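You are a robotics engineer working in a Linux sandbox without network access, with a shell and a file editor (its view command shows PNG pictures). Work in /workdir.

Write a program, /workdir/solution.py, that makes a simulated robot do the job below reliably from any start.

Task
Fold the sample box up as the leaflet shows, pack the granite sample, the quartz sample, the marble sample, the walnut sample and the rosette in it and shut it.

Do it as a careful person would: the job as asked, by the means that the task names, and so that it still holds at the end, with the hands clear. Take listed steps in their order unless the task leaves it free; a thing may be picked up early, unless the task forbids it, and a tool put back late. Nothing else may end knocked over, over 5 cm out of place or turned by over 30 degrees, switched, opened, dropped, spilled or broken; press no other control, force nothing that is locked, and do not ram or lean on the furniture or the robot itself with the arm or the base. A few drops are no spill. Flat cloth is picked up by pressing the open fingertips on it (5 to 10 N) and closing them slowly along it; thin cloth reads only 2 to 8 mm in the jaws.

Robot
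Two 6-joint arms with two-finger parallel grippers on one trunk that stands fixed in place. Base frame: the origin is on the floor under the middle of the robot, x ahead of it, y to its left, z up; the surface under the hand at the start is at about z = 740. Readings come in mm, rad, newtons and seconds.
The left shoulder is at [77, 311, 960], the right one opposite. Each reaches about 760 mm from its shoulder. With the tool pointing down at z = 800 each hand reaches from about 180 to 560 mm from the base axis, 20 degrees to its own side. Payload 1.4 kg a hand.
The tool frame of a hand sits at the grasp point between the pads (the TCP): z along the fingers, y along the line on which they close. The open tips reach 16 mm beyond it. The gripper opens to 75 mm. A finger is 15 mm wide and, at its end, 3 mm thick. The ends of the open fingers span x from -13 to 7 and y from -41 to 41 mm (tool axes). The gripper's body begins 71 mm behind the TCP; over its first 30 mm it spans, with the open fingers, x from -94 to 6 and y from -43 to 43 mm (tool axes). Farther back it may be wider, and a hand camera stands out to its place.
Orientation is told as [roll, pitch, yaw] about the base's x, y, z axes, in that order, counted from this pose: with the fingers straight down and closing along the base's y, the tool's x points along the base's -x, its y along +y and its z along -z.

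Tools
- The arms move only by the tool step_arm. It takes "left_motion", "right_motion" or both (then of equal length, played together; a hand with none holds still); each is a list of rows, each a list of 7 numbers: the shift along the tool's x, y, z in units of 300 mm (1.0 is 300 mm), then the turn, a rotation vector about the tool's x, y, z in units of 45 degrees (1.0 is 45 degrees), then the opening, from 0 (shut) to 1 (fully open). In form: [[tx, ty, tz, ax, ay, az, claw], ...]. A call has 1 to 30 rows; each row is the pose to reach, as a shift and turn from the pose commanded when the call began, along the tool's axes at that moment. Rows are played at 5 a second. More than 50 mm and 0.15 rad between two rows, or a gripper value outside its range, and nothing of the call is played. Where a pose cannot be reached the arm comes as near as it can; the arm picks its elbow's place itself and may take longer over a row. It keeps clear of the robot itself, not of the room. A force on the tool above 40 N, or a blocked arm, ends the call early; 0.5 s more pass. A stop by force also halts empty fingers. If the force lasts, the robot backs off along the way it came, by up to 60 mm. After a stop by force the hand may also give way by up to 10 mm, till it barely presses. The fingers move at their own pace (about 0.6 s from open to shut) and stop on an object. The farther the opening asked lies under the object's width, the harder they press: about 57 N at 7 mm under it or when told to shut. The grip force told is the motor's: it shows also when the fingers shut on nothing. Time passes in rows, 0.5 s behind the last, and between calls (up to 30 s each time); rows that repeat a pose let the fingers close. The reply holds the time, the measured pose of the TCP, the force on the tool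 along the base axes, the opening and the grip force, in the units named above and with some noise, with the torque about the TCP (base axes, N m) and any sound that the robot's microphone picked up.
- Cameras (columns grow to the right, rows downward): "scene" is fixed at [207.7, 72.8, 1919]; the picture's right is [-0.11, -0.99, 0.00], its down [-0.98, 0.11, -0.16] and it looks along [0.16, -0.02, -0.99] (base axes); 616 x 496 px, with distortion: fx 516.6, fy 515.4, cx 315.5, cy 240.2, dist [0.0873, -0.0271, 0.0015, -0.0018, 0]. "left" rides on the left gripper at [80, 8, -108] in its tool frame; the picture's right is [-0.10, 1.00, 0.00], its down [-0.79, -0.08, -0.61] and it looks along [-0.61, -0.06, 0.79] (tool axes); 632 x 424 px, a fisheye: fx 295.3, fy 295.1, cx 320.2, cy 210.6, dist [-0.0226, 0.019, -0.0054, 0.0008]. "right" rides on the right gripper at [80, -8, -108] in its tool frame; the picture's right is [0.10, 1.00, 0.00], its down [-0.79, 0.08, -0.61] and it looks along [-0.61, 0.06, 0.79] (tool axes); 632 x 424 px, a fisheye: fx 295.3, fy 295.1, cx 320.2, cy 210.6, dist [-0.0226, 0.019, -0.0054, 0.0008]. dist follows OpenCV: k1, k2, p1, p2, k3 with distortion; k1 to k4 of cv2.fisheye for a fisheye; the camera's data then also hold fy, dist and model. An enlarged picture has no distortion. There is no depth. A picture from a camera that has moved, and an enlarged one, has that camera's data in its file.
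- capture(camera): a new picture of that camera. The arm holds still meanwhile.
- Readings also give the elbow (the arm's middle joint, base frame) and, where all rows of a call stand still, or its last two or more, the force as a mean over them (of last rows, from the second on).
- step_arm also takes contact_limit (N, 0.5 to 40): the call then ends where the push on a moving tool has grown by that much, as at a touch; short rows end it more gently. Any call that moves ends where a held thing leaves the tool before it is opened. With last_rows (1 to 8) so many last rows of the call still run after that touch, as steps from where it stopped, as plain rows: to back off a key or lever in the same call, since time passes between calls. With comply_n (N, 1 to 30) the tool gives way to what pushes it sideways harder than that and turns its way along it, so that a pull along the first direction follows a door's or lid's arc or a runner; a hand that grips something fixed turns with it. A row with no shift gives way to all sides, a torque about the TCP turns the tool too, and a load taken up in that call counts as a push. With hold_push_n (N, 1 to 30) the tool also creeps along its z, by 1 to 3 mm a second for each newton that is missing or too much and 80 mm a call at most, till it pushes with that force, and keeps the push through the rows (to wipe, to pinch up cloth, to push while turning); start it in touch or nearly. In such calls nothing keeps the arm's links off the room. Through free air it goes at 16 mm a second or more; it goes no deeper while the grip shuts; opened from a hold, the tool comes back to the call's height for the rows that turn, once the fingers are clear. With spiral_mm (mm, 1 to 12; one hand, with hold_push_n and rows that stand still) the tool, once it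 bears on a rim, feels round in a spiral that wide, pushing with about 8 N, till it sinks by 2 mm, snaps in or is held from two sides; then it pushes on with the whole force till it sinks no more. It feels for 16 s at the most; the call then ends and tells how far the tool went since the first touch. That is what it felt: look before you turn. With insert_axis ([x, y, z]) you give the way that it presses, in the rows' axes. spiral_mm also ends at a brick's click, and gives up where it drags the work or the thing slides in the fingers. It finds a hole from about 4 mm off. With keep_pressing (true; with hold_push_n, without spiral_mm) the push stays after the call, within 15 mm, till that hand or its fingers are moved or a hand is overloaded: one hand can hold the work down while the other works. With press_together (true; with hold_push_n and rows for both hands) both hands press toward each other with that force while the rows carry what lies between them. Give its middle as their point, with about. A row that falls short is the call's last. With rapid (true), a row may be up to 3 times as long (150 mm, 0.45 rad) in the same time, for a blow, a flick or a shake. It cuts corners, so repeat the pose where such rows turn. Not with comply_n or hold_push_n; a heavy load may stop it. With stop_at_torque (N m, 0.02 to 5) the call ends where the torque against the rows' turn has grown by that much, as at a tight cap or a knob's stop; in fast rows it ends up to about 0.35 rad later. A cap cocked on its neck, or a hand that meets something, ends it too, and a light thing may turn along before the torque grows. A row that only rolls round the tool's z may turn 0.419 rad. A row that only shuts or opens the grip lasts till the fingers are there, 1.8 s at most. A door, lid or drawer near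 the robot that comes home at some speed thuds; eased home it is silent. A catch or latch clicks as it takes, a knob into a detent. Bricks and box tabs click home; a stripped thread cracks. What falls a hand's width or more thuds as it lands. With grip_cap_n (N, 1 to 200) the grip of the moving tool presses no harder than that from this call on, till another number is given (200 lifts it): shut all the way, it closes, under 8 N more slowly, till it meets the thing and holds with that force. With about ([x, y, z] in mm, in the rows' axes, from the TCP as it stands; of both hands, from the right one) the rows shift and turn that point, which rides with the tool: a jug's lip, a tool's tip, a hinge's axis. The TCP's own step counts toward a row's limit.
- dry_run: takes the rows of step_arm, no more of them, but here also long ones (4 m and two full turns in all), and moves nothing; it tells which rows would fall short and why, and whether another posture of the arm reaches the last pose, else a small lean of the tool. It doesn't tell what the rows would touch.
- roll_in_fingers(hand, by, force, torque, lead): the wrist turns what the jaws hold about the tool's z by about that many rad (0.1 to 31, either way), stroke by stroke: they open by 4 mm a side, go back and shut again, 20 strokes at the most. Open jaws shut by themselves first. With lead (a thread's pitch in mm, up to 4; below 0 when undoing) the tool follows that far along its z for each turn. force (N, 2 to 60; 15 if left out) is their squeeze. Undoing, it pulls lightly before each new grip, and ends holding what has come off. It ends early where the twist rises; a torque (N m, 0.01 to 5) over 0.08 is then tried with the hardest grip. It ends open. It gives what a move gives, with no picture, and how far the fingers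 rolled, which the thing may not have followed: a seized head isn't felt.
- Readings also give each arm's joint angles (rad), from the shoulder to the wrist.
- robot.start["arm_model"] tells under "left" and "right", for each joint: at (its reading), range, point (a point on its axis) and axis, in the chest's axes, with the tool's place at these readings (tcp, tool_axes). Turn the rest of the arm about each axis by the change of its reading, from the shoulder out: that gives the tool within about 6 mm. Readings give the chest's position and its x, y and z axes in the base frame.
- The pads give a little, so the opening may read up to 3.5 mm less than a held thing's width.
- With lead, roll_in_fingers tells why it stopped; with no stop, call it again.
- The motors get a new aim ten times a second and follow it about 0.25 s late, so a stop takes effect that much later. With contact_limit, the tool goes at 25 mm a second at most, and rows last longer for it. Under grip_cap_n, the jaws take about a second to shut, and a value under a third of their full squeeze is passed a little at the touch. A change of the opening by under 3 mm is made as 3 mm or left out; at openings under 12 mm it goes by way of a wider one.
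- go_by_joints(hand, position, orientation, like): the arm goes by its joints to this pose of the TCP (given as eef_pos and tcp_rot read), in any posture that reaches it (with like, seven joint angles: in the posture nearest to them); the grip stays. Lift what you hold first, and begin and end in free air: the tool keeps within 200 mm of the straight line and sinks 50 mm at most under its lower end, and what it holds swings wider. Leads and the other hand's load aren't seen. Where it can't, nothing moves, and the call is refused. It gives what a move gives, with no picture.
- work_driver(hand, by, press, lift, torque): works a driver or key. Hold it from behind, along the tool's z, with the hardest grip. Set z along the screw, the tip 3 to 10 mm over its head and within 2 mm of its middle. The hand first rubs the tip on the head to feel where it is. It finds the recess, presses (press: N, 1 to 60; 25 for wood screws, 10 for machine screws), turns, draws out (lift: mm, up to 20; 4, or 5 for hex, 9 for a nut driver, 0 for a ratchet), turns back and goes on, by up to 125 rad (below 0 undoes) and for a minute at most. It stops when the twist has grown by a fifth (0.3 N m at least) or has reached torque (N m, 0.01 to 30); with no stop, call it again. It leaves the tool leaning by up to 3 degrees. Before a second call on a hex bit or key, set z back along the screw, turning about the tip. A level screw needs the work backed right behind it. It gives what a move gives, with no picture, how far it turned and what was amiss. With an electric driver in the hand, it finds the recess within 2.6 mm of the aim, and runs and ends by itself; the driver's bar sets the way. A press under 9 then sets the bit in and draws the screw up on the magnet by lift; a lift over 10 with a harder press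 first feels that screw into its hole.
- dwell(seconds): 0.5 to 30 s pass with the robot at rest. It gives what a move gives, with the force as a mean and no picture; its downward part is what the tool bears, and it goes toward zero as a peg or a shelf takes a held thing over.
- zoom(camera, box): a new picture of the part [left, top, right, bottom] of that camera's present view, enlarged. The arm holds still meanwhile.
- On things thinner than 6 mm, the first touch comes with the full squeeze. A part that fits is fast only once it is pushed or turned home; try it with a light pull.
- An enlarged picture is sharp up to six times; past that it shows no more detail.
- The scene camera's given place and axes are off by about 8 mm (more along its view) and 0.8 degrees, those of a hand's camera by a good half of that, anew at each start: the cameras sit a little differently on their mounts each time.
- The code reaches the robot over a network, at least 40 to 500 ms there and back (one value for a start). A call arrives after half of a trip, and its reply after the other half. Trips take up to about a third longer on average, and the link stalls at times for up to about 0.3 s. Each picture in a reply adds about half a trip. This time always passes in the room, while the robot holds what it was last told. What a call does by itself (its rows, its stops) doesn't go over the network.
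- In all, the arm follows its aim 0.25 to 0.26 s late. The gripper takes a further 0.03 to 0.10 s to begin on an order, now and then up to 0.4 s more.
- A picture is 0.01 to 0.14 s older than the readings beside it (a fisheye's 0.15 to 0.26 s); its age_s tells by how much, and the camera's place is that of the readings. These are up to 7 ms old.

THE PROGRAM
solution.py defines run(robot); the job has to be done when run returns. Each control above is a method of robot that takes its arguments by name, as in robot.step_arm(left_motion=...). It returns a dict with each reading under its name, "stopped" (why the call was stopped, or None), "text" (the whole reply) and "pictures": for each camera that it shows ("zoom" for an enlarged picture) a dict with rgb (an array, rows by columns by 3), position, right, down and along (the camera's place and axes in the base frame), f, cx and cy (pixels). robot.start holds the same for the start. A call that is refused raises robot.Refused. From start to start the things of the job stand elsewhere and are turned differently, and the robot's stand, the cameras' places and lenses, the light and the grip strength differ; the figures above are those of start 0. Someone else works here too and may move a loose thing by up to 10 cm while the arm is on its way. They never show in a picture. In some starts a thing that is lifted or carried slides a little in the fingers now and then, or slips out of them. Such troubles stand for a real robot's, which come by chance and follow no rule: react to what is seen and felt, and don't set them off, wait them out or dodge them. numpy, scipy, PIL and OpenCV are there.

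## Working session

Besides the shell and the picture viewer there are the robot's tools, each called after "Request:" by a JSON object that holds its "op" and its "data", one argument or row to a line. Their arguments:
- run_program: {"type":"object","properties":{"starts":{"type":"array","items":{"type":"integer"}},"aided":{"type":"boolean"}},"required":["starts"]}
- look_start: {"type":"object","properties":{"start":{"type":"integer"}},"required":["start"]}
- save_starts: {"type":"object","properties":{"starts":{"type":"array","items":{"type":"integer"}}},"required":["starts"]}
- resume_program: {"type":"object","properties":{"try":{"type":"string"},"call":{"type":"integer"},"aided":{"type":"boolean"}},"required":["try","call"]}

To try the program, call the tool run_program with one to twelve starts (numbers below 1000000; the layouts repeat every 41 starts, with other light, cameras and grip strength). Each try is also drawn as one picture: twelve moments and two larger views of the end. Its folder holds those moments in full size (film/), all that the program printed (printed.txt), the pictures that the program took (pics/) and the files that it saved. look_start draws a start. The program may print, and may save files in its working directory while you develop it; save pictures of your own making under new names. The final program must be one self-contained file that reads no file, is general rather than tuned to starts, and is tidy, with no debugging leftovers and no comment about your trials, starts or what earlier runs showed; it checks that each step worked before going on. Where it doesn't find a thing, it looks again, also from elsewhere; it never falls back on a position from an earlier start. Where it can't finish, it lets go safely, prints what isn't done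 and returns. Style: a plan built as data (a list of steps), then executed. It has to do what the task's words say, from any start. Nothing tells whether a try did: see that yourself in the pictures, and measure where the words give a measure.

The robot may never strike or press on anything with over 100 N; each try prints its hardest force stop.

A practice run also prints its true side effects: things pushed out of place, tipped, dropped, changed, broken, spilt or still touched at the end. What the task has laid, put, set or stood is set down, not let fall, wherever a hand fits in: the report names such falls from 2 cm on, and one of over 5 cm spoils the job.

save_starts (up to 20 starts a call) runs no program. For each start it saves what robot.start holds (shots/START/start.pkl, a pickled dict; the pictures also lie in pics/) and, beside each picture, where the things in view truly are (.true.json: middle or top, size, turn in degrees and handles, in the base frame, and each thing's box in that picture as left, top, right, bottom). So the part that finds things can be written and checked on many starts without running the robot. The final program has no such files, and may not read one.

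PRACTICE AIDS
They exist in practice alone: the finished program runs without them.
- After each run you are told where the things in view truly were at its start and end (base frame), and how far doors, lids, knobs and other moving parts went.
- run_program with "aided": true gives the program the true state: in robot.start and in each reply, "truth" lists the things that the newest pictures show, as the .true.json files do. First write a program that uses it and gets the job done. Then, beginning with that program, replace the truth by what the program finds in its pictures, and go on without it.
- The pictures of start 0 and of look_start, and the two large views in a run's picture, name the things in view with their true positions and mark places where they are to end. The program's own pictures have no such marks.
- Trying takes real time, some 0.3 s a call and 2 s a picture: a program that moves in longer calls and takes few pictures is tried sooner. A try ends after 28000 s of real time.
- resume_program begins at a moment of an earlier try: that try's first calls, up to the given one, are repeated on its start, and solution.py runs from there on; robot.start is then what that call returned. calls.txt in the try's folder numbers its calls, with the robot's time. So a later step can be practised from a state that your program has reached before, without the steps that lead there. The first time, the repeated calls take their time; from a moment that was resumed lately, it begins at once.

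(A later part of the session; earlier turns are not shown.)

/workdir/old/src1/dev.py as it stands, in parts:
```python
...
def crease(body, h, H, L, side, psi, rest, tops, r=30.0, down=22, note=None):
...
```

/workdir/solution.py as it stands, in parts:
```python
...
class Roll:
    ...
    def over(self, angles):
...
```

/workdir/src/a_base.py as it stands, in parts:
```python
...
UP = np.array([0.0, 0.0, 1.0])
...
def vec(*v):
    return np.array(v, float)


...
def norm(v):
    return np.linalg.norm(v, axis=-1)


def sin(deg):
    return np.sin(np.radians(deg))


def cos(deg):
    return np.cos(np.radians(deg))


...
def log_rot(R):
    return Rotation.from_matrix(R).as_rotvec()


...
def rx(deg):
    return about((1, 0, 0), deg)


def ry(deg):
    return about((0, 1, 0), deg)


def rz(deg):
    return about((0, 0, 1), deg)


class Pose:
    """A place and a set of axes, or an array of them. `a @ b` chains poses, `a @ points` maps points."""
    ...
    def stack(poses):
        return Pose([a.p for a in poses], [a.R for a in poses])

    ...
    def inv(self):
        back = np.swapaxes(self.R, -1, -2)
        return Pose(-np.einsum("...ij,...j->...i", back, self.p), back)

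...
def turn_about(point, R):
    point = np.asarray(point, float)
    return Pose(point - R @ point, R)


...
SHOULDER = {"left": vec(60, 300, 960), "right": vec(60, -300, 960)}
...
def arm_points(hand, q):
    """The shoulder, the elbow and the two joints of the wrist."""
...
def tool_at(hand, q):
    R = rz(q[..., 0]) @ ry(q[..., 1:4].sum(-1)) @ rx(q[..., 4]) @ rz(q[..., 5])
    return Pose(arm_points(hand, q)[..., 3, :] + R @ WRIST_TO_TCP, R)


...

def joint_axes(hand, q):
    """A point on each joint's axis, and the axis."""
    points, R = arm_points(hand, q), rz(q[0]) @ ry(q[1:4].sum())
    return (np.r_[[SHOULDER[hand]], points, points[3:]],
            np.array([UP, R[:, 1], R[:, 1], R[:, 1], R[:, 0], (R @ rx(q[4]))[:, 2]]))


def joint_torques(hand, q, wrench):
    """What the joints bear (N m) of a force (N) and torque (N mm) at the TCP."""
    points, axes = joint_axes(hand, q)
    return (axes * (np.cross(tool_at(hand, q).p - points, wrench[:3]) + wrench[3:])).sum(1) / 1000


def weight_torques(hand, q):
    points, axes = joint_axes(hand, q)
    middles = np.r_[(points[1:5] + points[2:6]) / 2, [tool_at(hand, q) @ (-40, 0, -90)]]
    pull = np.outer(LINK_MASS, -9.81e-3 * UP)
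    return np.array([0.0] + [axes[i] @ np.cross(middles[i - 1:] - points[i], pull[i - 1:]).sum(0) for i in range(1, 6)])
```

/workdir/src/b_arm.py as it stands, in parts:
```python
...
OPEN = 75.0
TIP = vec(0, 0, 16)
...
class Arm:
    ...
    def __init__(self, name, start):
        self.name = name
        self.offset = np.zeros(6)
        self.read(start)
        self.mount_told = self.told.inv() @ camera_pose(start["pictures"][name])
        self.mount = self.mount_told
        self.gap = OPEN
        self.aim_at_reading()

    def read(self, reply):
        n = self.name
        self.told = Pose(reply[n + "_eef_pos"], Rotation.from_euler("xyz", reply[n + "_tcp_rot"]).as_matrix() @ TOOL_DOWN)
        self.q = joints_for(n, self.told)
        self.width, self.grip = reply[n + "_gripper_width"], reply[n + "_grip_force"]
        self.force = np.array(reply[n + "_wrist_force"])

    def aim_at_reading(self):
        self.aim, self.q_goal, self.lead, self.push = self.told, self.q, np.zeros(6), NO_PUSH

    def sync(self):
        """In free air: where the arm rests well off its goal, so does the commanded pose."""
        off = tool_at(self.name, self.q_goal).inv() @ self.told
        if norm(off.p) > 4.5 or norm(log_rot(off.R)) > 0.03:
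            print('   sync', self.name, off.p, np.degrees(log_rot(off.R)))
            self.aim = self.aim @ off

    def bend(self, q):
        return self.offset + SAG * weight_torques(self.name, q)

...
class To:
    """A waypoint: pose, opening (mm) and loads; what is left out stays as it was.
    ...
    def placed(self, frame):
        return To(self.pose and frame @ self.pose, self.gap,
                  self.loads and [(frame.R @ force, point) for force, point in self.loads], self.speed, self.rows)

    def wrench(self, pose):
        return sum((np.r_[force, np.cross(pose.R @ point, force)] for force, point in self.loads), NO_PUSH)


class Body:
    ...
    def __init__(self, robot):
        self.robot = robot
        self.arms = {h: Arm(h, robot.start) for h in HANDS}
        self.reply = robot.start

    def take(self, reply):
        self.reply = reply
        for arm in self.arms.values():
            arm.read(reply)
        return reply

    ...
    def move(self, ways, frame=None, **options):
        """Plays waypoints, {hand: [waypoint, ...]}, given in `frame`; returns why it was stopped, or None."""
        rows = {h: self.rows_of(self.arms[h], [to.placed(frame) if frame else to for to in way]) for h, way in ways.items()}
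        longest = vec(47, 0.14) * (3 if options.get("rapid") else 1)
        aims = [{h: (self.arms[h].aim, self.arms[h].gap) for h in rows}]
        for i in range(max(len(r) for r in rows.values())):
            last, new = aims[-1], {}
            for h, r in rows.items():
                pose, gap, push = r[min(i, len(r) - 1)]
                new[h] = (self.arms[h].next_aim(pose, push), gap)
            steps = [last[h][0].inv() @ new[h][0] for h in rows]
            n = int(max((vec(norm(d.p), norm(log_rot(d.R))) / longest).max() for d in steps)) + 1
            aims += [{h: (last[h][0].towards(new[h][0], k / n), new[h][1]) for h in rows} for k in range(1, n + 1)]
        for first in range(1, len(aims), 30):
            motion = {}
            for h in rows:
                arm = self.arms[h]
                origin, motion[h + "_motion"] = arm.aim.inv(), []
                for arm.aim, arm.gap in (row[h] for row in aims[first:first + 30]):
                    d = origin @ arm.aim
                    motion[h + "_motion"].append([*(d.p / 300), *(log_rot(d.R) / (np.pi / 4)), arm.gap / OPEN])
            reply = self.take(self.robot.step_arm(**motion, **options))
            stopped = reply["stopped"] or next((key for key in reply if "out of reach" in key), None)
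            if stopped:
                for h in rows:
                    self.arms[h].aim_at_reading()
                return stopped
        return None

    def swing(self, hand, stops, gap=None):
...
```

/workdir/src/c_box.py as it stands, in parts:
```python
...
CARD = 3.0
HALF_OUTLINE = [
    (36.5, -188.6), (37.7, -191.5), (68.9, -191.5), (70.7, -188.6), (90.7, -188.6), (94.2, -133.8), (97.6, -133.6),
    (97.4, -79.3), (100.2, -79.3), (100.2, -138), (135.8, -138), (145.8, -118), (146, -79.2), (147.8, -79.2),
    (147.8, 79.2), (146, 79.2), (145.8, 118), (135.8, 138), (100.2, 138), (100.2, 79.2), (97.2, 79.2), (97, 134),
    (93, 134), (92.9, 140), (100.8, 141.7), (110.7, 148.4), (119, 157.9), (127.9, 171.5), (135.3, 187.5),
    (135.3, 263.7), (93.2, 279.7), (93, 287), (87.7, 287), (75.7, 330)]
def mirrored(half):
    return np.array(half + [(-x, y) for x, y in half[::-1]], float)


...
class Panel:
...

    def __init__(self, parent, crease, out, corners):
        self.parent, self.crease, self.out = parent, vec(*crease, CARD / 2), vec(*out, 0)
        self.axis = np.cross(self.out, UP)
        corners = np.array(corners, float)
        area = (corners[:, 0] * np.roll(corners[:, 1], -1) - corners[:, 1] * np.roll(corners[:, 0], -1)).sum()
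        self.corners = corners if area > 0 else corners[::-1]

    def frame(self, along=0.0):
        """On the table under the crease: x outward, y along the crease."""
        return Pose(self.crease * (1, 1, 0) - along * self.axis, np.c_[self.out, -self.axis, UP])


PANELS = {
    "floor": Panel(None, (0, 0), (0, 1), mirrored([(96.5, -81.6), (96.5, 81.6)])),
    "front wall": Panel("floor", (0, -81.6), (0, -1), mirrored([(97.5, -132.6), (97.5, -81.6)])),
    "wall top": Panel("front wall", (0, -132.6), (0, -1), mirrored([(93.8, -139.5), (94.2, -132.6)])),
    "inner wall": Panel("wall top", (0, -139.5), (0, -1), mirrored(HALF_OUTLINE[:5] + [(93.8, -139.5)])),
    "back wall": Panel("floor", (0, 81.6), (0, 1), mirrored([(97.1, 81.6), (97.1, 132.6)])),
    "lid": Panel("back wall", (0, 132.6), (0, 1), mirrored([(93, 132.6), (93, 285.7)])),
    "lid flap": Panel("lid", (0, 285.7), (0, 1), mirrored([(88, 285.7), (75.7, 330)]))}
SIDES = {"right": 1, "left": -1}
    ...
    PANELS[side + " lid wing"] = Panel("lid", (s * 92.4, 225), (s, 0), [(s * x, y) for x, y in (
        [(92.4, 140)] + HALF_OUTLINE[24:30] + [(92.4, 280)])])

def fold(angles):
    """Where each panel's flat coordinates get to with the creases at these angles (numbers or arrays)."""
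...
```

```bash
cd /workdir && mkdir -p old/src2 && cp src/*.py old/src2/ && python3 - <<'E'
s=open('src/a_base.py').read()
a=s.index('def joint_axes'); b=s.index('def weight_torques')
s=s[:a]+'''def joint_axes(hand, q):
    """A point on each joint's axis, and the axis."""
    points, R = arm_points(hand, q), rz(q[..., 0]) @ ry(q[..., 1:4].sum(-1))
    points = points[..., [0, 0, 1, 2, 3, 3], :]
    points[..., 0, :] = SHOULDER[hand]
    level = R[..., 1]
    return points, np.stack([UP + 0 * level, level, level, level, R[..., 0], (R @ rx(q[..., 4]))[..., 2]], -2)


def joint_torques(hand, q, wrench):
    """What the joints bear (N m) of a force (N) and torque (N mm) at the TCP."""
    points, axes = joint_axes(hand, q)
    lever = tool_at(hand, q).p[..., None, :] - points
    return (axes * (np.cross(lever, wrench[..., None, :3]) + wrench[..., None, 3:])).sum(-1) / 1000


'''+s[b:]
open('src/a_base.py','w').write(s)

s=open('src/b_arm.py').read()
s=s.replace('''        self.gap = OPEN
        self.aim_at_reading()
''','''        self.gap, self.in_doubt = OPEN, False
        self.aim_at_reading()
''')
a=s.index('    def sync(self)'); b=s.index('    def bend(self')
s=s[:a]+'''    def recover_aim(self):
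        """At rest in free air: where the arm is well off its goal after a stop, so is the commanded pose."""
        off = tool_at(self.name, self.q_goal).inv() @ self.told
        if norm(off.p) > 3.5 or norm(log_rot(off.R)) > 0.025:
            self.aim = self.aim @ off
        self.in_doubt = False

'''+s[b:]
s=s.replace('''            stopped = reply["stopped"] or next((key for key in reply if "out of reach" in key), None)
            if stopped:
                for h in rows:
                    self.arms[h].aim_at_reading()
                return stopped
        return None
''','''            for h in rows:
                self.arms[h].in_doubt |= bool(reply["stopped"]) or any("out of reach" in key for key in reply)
                if reply["stopped"]:
                    self.arms[h].aim_at_reading()
            if reply["stopped"]:
                return reply["stopped"]
        return None
''')
s=s.replace('''        self.reply = robot.start

    def take(self, reply):
        self.reply = reply
''','''        self.heard = ""

    def take(self, reply):
        self.heard += str(reply.get("heard") or "")
''').replace('''            arm.read(reply)
        return reply''','''            arm.read(reply)
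        return reply''')
open('src/b_arm.py','w').write(s)
E
cat > src/e_strokes.py <<'E'


# ----------------------------------------------------------------- strokes
# A stroke gives the waypoints of one hand in the frame of the box.

def upright(camera, lean=0.0, toward=0.0):
    """Tool axes with the fingers down and the camera toward azimuth `camera`; the top then leans toward `toward`."""
    return rz(toward) @ ry(lean) @ rz(camera - toward) @ np.diag([1.0, -1.0, -1.0])


def across(lean, side, tilt):
    """Tool axes for fingers that close across a crease. The top leans outward by `lean` and toward the camera,
    which is on `side`, by `tilt`."""
    return ry(lean) @ rx(-tilt * side) @ upright(90 * side)


def tool(at, R, point=TIP):
    """The pose that has `point` of the tool at `at`."""
    return Pose(at - R @ point, R)


def rim(width, angle, strip=0.0):
    """The lower edge of a panel's free rim in its crease's frame; a strip behind the crease turns half as far."""
    return vec(0, 0, CARD / 2) + ry(-angle) @ vec(width, 0, -CARD / 2) + (ry(-angle / 2) - np.eye(3)) @ vec(strip, 0, 0)


class Stroke:
    touches = ()      # the panels that it is meant to touch
    cost = 0.0        # how much less it is liked than the plainest of its kind
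    farthest = 900.0  # how far from the shoulder the arm is firm enough for it

    def keys(self):
        """The waypoints by which its room is judged; the first is where it begins."""
        raise NotImplementedError


class Flip(Stroke):
    """Starts a panel off the table: one fingertip pins the card behind the crease, the other grips the rim and
    the hand rolls over."""

    ROLL, PIN, SQUEEZE = 34.0, 24.0, 17
    farthest = 475.0

    def __init__(self, name, angles, along, side, tilt):
        self.frame, self.side, self.tilt = PANELS[name].frame(along), side, tilt
        self.pin = vec(-4, 0, CARD)
        self.span = rim(PANELS[name].width, max(angles[name], 0))[0] + 1
        self.touches, self.cost = (name,), abs(tilt) / 2 + abs(along) / 30

    @classmethod
    def kinds(cls, name, angles):
        return [cls(name, angles, a, s, t) for a in PANELS[name].grips for s in (1, -1) for t in (-15, 0, 15)]

    def at(self, roll, wider=0.0, shift=(0, 0, 0), pin=0.0, lift=0.0, **how):
        gap = self.span + wider
        inner, outer = vec(6 * np.sign(self.tilt), -self.side * (gap / 2 + 3), 16), vec(0, self.side * gap / 2, 16)
        pose = tool(self.pin + shift, across(3 - roll, self.side, self.tilt), inner)
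        lift = lift * (ry(-roll) @ UP)
        return To(pose, gap if wider else None, [(-pin * UP - lift, inner), (lift, outer)], **how).placed(self.frame)

    def land(self):
        return [self.at(0, 7, (-2, 0, 8)), self.at(0, 7, (-2, 0, -1), speed=50), self.at(0, 7, (-2, 0, -1), self.PIN - 3, -7, speed=100)]

    def gripped(self, width):
        """Takes in where the fingers found the rim; tells whether they did."""
        off = self.span - 1 - width
        self.pin[0] += np.clip(off, -6, 6)
        self.span -= np.clip(off, -6, 6)
        return abs(off) < 9

    def roll(self, start, end):
        return [self.at(a, pin=self.PIN, lift=6 * min(a / 24, 1)) for a in np.linspace(start, end, 3)[1:]]

    def leave(self, roll=ROLL):
        return [self.at(roll, 12, pin=8, rows=2), self.at(roll, 12, (0, 0, 2)), self.at(roll, 12, (0, 0, 50))]

    def keys(self):
        return [self.at(0, 7, (-2, 0, 65)), self.land()[-1], self.at(self.ROLL, 1, pin=self.PIN, lift=6), self.leave()[-1]]


class Bend(Stroke):
    """Forks the rim of a raised panel, pinches it and bends it well over, so that it springs back about upright."""

    TOP = 124.0

    def __init__(self, name, angles, along, side, tilt, lean):
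        panel = PANELS[name]
        self.frame, self.width, self.side, self.tilt = panel.frame(along), panel.width, side, tilt
        self.rest, self.strip = max(angles[name], 13), 6.9 * (name == "inner wall")
        self.lean = min(lean, 90 - self.rest)
        self.depth = min((rim(self.width, self.rest)[2] - 3 * sin(self.lean) - 0.5) / cos(self.lean) - 6 * abs(sin(tilt)), 24)
        self.touches = (name, *(n for n in PANELS if PANELS[n].parent == name))
        self.cost = abs(tilt) / 3 + abs(along) / 30 + abs(lean - 15) / 2

    @classmethod
    def kinds(cls, name, angles):
        return [cls(name, angles, a, s, t, lean) for a in PANELS[name].grips for s in (1, -1) for t in (-15, 0, 15) for lean in (15, 8)]

    def gap(self, angle):
        slant = max(90 - self.lean - angle, 0)
        return (self.depth * sin(slant) + CARD) / cos(slant)

    def at(self, angle, wider=0.0, shift=(0, 0, 0), press=0.0, **how):
        gap = min(self.gap(angle) + max(wider, 0), OPEN)
        place = rim(self.width, angle, self.strip * (angle > self.rest)) + shift
        pose = tool(place, across(min(self.lean, 90 - angle), self.side, self.tilt), vec(0, self.side * gap / 2, 16 - self.depth))
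        return To(pose, gap + min(wider, 0), [(-press * UP, TIP)], **how).placed(self.frame)

    def fork(self):
        return [self.at(self.rest, 12, (8, 0, 30)), self.at(self.rest, 12, (5, 0, 0), speed=80), self.at(self.rest, rows=2)]

    def bend(self):
        return ([self.at(a, -2) for a in np.linspace(self.rest, 90 - self.lean, 9)[1:]] + [self.at(90 - self.lean, -3)]
                + [self.at(a, -3, press=4) for a in np.linspace(90 - self.lean, self.TOP, 8)[1:]] + [To(rows=2)])

    def leave(self):
        return [self.at(a, -3) for a in (105, 90, 75)] + [self.at(75, 24, (8, 0, 0), rows=2), self.at(75, 24, (10, 0, 50))]

    def keys(self):
        return [self.at(self.rest, 12, (8, 0, 60)), self.fork()[1], self.at(90, -3), self.at(self.TOP, -3, press=4), self.leave()[-1]]


class Hold(Stroke):
    """The shut fingertips pressed on the floor of the box."""

    PRESS = 18.0

    def __init__(self, place, camera, lean, toward):
        self.place, self.R = vec(*place, CARD), upright(camera, lean, toward)
        self.corner = vec(6, 3, 16) * np.r_[-np.sign(np.round(self.R[2, :2], 2)), 1]
        self.cost = abs(lean - 20) / 4

    @classmethod
    def kinds(cls, places, toward):
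        return [cls(p, c, lean, toward + t) for p in places for c in range(0, 360, 45) for lean, t in ((8, 0), (25, -40), (25, 0), (25, 40), (38, 0))]

    def at(self, height, press=0.0, **how):
        return To(tool(self.place + height * UP, self.R, self.corner), 0, [(-press * UP, self.corner)], **how)

    def land(self):
        return [self.at(8), self.at(-1, speed=50), self.at(-1, self.PRESS, speed=100)]

    def leave(self):
        return [self.at(-1), self.at(85)]

    def keys(self):
        return [self.at(85), self.at(0, self.PRESS)]


class Twist(Stroke):
    """Pinches an ear from above and turns it round its crease."""

    TOP, WALL = 110.0, 80.0

    def __init__(self, name, angles, side, tilt):
        wall = PANELS[name].parent
        self.frame, self.side, self.tilt = PANELS[wall].frame(), side, tilt
        self.end = np.sign(PANELS[name].out[1] * PANELS[wall].out[0])
        self.rest, self.start = angles[wall], angles[name]
        self.touches, self.cost = (name, wall), abs(tilt) / 3

    @classmethod
    def kinds(cls, name, angles):
        return [cls(name, angles, s, t) for s in (1, -1) for t in (-15, 0, 15)]

    def at(self, angle, gap=0.0, out=0.0, wall=WALL, **how):
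        radius = 32 if self.side != self.end else 42
        ear = turn_about((0, 0, CARD / 2), ry(90 - wall)) @ turn_about((0, self.end * 78, 0), rz(self.end * angle))
        pose = ear @ tool(vec(0, self.end * (78 + radius), 30 + out), across(0, self.side, self.tilt))
        return To(pose, gap, [], **how).placed(self.frame)

    def fork(self):
        to_rest = Pose(self.frame.R @ (rim(45, self.rest) - rim(45, self.WALL)))
        return [self.at(self.start, 40, 60).placed(to_rest), self.at(self.start, 40, speed=100).placed(to_rest), self.at(self.start, 3, rows=3)]

    def turn(self):
        return ([self.at(a, speed=np.interp(a, (30, 80), (150, 50))) for a in np.linspace(self.start, self.TOP, 10)]
                + [self.at(self.TOP, rows=10)])

    def leave(self):
        wall = (self.WALL + self.rest) / 2
        return [self.at(90), self.at(75), self.at(75, 36, wall=wall, rows=3), self.at(75, 36, 60, wall=wall)]

    def keys(self):
        return self.fork()[:2] + [self.at(a) for a in (55, self.TOP)] + self.leave()[-1:]


class Raise(Stroke):
    """Pinches the standing inner wall and lifts the front wall by it."""

    TOP, DEPTH = 78.0, 22.0
    touches = ("front wall", "wall top", "inner wall")

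    def __init__(self, angles, side, tilt):
        self.frame, self.side, self.tilt = PANELS["front wall"].frame(), side, tilt
        self.start, self.rest = angles["front wall"], angles["wall top"] + angles["inner wall"]
        self.cost = abs(tilt) / 3

    @classmethod
    def kinds(cls, angles):
        return [cls(angles, s, t) for s in (1, -1) for t in (-15, 0, 15)]

    def at(self, angle, gap=0.0, out=0.0, lift=0.0, **how):
        slope = min(self.rest + angle, np.interp(angle, (0, self.TOP), (self.rest + 15, 105)))
        place = vec(0, 0, CARD / 2) + ry(-angle) @ vec(57.9, 0, 0) + ry(-slope) @ vec(49.1 - self.DEPTH + out, 0, 0)
        return To(tool(place, across(90 - slope, self.side, self.tilt)), gap, [(ry(-angle) @ UP * lift, TIP)], **how).placed(self.frame)

    def fork(self):
        return [self.at(self.start, 44, 60), self.at(self.start, 44, speed=100), self.at(self.start, 3, rows=3), self.at(self.start)]

    def lift(self):
        return [self.at(a, lift=2.5, speed=100) for a in np.linspace(self.start, self.TOP, 9)[1:]] + [self.at(self.TOP, lift=2.5, rows=10)]

    def leave(self):
        return [self.at(60), self.at(42), self.at(42, 40, rows=3), self.at(42, 40, 45)]

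    def keys(self):
        return self.fork()[:2] + [self.at(35), self.at(self.TOP)] + self.leave()[-1:]


class Heave(Stroke):
    """Pinches a wing hard and swings the lid and the back wall up by it."""

    def __init__(self, wing, angles, top, camera, tilt, slant):
        name = wing + " lid wing"
        self.sign, self.top, self.camera, self.tilt, self.slant = SIDES[wing], top, camera, tilt, slant
        self.rest, self.back, self.lid = angles[name], angles["back wall"], angles["lid"]
        self.frame = PANELS[name].frame(self.sign * np.interp(tilt, (20, 60), (-25, 5)))
        self.touches = ("back wall", "lid", "lid flap", "right lid wing", "left lid wing")
        self.cost = abs(tilt - 30) / 10 + abs(slant - 80) / 5

    @classmethod
    def kinds(cls, angles, top):
        grips = [(-1, 0), (-1, 20), (1, 15), (1, 30), (1, 45)] + [(1, 60)] * int(angles["back wall"] + angles["lid"] > 15)
        return [cls(w, angles, top, c, t, slant) for w in SIDES for c, t in grips for slant in (68, 80, 95)]

    def at(self, back, lid, gap=0.0, out=0.0, pull=0.0, **how):
        R = across(90 - self.slant, self.sign * self.camera, self.tilt * self.camera)
        place = vec(0, 0, CARD / 2) + ry(-(self.rest if gap else self.slant)) @ vec(17, 0, 0)
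        flat = self.frame @ tool(place - out * R[:, 2], R)
        hinge = flat.inv() @ vec(92 * self.sign, 132.6, 1.5)
        pose = fold({"back wall": back, "lid": lid})["lid"] @ flat
        return To(pose, gap, [(rx(back) @ UP * pull, hinge)], **how)

    def fork(self):
        start = self.back, self.lid
        return [self.at(*start, 40, 55), self.at(*start, 40, speed=100), self.at(*start, 3, rows=3), self.at(*start)]

    def lift(self):
        way = np.linspace((self.back, self.lid), (self.top, -3), 8)[1:]
        return [self.at(b, lid, pull=np.interp(b - self.back, (0, 20, 70), (0, 2, 3)), speed=120) for b, lid in way] + [To(rows=2)]

    def leave(self):
        rest = 0.69 * (self.top - 19)
        return [self.at(rest + 15, -3, pull=1), self.at(rest, -3), self.at(rest, -3, 40, rows=3), self.at(rest, -3, 40, 55)]

    def keys(self):
        return self.fork()[:2] + [self.at(a, -3) for a in (self.top - 30, self.top)] + self.leave()[-1:]


class Pinch(Stroke):
    """Pinches a standing panel from above, to hold the box, to carry it or to set the panel upright."""

    def __init__(self, name, angles, along, side, tilt, lean=0.0):
        self.frame, self.side, self.tilt, self.lean = PANELS[name].frame(along), side, tilt, lean
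        self.rest, self.height = angles[name], PANELS[name].width - 25
        self.touches = (name, *(n for n in PANELS if PANELS[n].parent == name))
        self.cost = abs(tilt) / 3 + abs(along) / 30 + abs(lean) / 5

    @classmethod
    def kinds(cls, name, angles, leans=(0,)):
        return [cls(name, angles, a, s, t, lean) for a in PANELS[name].grips for s in (1, -1) for t in (-15, 0, 15, 30) for lean in leans]

    def at(self, angle=None, gap=0.0, out=0.0, press=0.0, **how):
        angle = self.rest if angle is None else angle
        R = across(90 - (angle + max(angle, 80)) / 2 + self.lean, self.side, self.tilt)
        place = vec(0, 0, CARD / 2 + out) + ry(-angle) @ vec(self.height + 16, 0, 0)
        return To(tool(place, R, vec(0, 0, 0)), gap, [(-press * UP, TIP)], **how).placed(self.frame)

    def land(self, press=0.0):
        return [self.at(None, 44, speed=100), self.at(None, 6, rows=3), self.at(), self.at(press=press, rows=2)]

    def leave(self, angle=None):
        return [self.at(angle, rows=2), self.at(angle, 44, rows=3), self.at(angle, 44, 60)]

    def keys(self):
        return [self.at(None, 44, 60), self.at(None, 44), self.at()]


class Right(Pinch):
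    """Pinches a side and sets it upright."""

    TOP = 95.0

    def keys(self):
        return super().keys() + [self.at(self.TOP, press=10)]


class Roll(Stroke):
    """One finger stands the front wall up and backs it; the other rolls the inner wall down over the ears.
    The palm then presses the tabs into their slots."""

    touches = ("front wall", "wall top", "inner wall", "right front ear", "left front ear", "right side", "left side")
    WALL_TOP = vec(0, -77, 56)

    def __init__(self, angles, side, along):
        self.side, self.along, self.rest = side, along, min(angles["front wall"], 60)
        self.cost = abs(along) / 10

    @classmethod
    def kinds(cls, angles):
        return [cls(angles, s, a) for s in (1, -1) for a in (-25, 0, 25)]

    def at(self, y, z, lean, gap, back=(0, 0), lead=(0, 0), shut=False, speed=80, **how):
        """The backing pad's tip is at (y, z); `back` and `lead` are the two fingers' forces."""
        tips = [vec(0, k * self.side * gap / 2, 16) for k in (1, -1)]
        pose = tool(vec(self.along, y, z), rz(-90) @ across(lean, self.side, 0), tips[0])
        return To(pose, 0 if shut else gap, [(vec(0, *f), tip) for f, tip in zip((back, lead), tips)], speed, **how)

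    def behind(self, angle, clear=0.0, out=0.0, push=0.0, gap=OPEN, **how):
        along, normal = vec(-cos(angle), sin(angle)), vec(sin(angle), cos(angle))
        return self.at(*(vec(-81.6, 1.5) + (42 + out) * along - (1.5 + clear) * normal), 42, gap, push * normal, **how)

    def land(self):
        return [self.behind(self.rest, 5, 75), self.behind(self.rest, 14, 25, speed=150), self.behind(self.rest, 12)]

    def stand(self):
        return ([self.behind(a, push=np.interp(a - self.rest, (0, 25), (0, 4))) for a in np.linspace(self.rest, 90, 6)]
                + [self.behind(90, push=4, gap=56, rows=3)])

    def beak(self):
        return [self.at(-84, 44, 65, 60, (4, 0), rows=2), self.at(-84, 44, 65, 23, (4, 0), rows=4), self.clamp(7)]

    def clamp(self, push):
        return self.at(-84, 44, 65, 23, (push, -2 - push / 2), (0, -13 - push / 3), rows=4)

    def roll(self):
        return [self.at(-83, z, lean, gap, back, (0, -down), rows=3) for z, lean, gap, back, down in (
            (25, 60, 40, (6, -3), 3), (21, 52, 36, (5, -5), 6), (22, 42, 28, (4, -5), 12))]

    def squeeze(self):
        return [self.at(-83, z, lean, gap, (0, -5), (0, -down), True, rows=3) for z, lean, gap, down in (
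            (24, 32, 24, 16), (26, 22, 19, 20), (28, 12, 14, 22), (30, 2, 10, 22))]

    def palm(self, height, press=0.0, gap=None, **how):
        corner = vec(-94, 0, -71)
        place = self.WALL_TOP + vec(-58 * self.side, 0, height)
        return To(tool(place, rz(-90) @ across(0, self.side, -25), corner), gap, [(-press * UP, corner)], **how)

    def leave(self):
        return [self.palm(0), self.palm(4, gap=34, rows=3), self.palm(70)]

    def keys(self):
        return self.land()[::2] + [self.clamp(13)] + self.squeeze()[-1:] + [self.palm(0, 30, 12), self.palm(70, gap=34)]


def lid_point(back, opening, along, depth=0.0):
    """A point `along` the lid from its hinge and `depth` under it; `opening` is the lid's slope above the rim."""
    return (vec(0, 81.6, 1.5) + 51 * vec(0, cos(back), sin(back)) + along * vec(0, -cos(opening), sin(opening))
            - depth * vec(0, sin(opening), cos(opening)))


class Tuck(Stroke):
    """Shut fingertips press a wing inward and lead the lid down by it."""

    WAY = [(62, 85), (72, 68), (82, 58), (88, 52), (90, 45), (90, 38), (90, 30)]
    ALONG, DEPTH, PUSH = 45.0, 24.0, 5.5

    def __init__(self, wing, angles, camera, lean, turn):
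        self.sign, self.rest = SIDES[wing], angles[wing + " lid wing"]
        self.start = angles["back wall"], 180 - angles["back wall"] - angles["lid"]
        toward = 90 - self.sign * (90 - turn)
        self.R = upright(toward + camera, lean, toward)
        self.touches = (wing + " lid wing", wing + " side")
        self.cost = abs(lean - 38) / 4 + abs(turn) / 10 + (abs(camera) != 90) * 3

    @classmethod
    def kinds(cls, wing, angles):
        return [cls(wing, angles, c, lean, t) for c in (90, -90) for lean in (38, 48) for t in (-25, 0, 25)]

    def at(self, back, opening, wing, clear=0.0, height=0.0, push=0.0, pull=0.0, **how):
        place = lid_point(back, opening, self.ALONG, self.DEPTH * sin(wing)) + height * UP
        place[0] = self.sign * (96.4 + self.DEPTH * cos(wing) + clear)
        return To(tool(place, self.R), 0, [(vec(-self.sign * push, -pull, 0), TIP)], **how)

    def land(self):
        return [self.at(*self.start, self.rest, 20), self.at(*self.start, self.rest, 2, speed=80), self.at(*self.start, 110, push=self.PUSH, speed=60)]

    def lower(self):
        return [self.at(b, a, 110, push=self.PUSH, pull=np.interp(b, (self.start[0], 90), (0, 1.3)), speed=60)
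                for b, a in self.WAY if a < self.start[1]]

    def leave(self):
        return [self.at(*self.WAY[-1], 90, 5, 5, pull=1), self.at(*self.WAY[-1], 90, 25, 20), self.at(*self.WAY[-1], 90, 50, 70)]

    def keys(self):
        return [self.at(*self.start, self.rest, 45, 50)] + self.land()[:1] + self.lower()[-1:] + self.leave()[-1:]
E
python3 - <<'E'
s=open('/workdir/src/c_box.py').read()
s=s.replace('''        self.corners = corners if area > 0 else corners[::-1]
''','''        self.corners = corners if area > 0 else corners[::-1]
        self.width = np.median(np.sort((self.corners - crease) @ out)[-2:]) if width is None else width
        self.grips = (-spread, 0, spread)
''').replace("def __init__(self, parent, crease, out, corners):","def __init__(self, parent, crease, out, corners, spread=45.0, width=None):")
s=s.replace('mirrored(HALF_OUTLINE[:5] + [(93.8, -139.5)])),','mirrored(HALF_OUTLINE[:5] + [(93.8, -139.5)]), 15, 49.1),')
s=s.replace('mirrored([(88, 285.7), (75.7, 330)]))}','mirrored([(88, 285.7), (75.7, 330)]), 30)}')
s=s.replace('''[(92.4, 280)])])''','''[(92.4, 280)])], 20)''')
open('/workdir/src/c_box.py','w').write(s)
E
grep -n "inner wall" exp/e1[0-3].py | head -5
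```

```text
exp/e11.py:4:    if not flip(body, 'inner wall', 49.1, hands=('left',), alongs=(0,), behind=2.5): return
exp/e11.py:6:    bend(body, 'inner wall', 49.1, hands=('left',), alongs=(0,), holds=(5,), strip=6.9)
```

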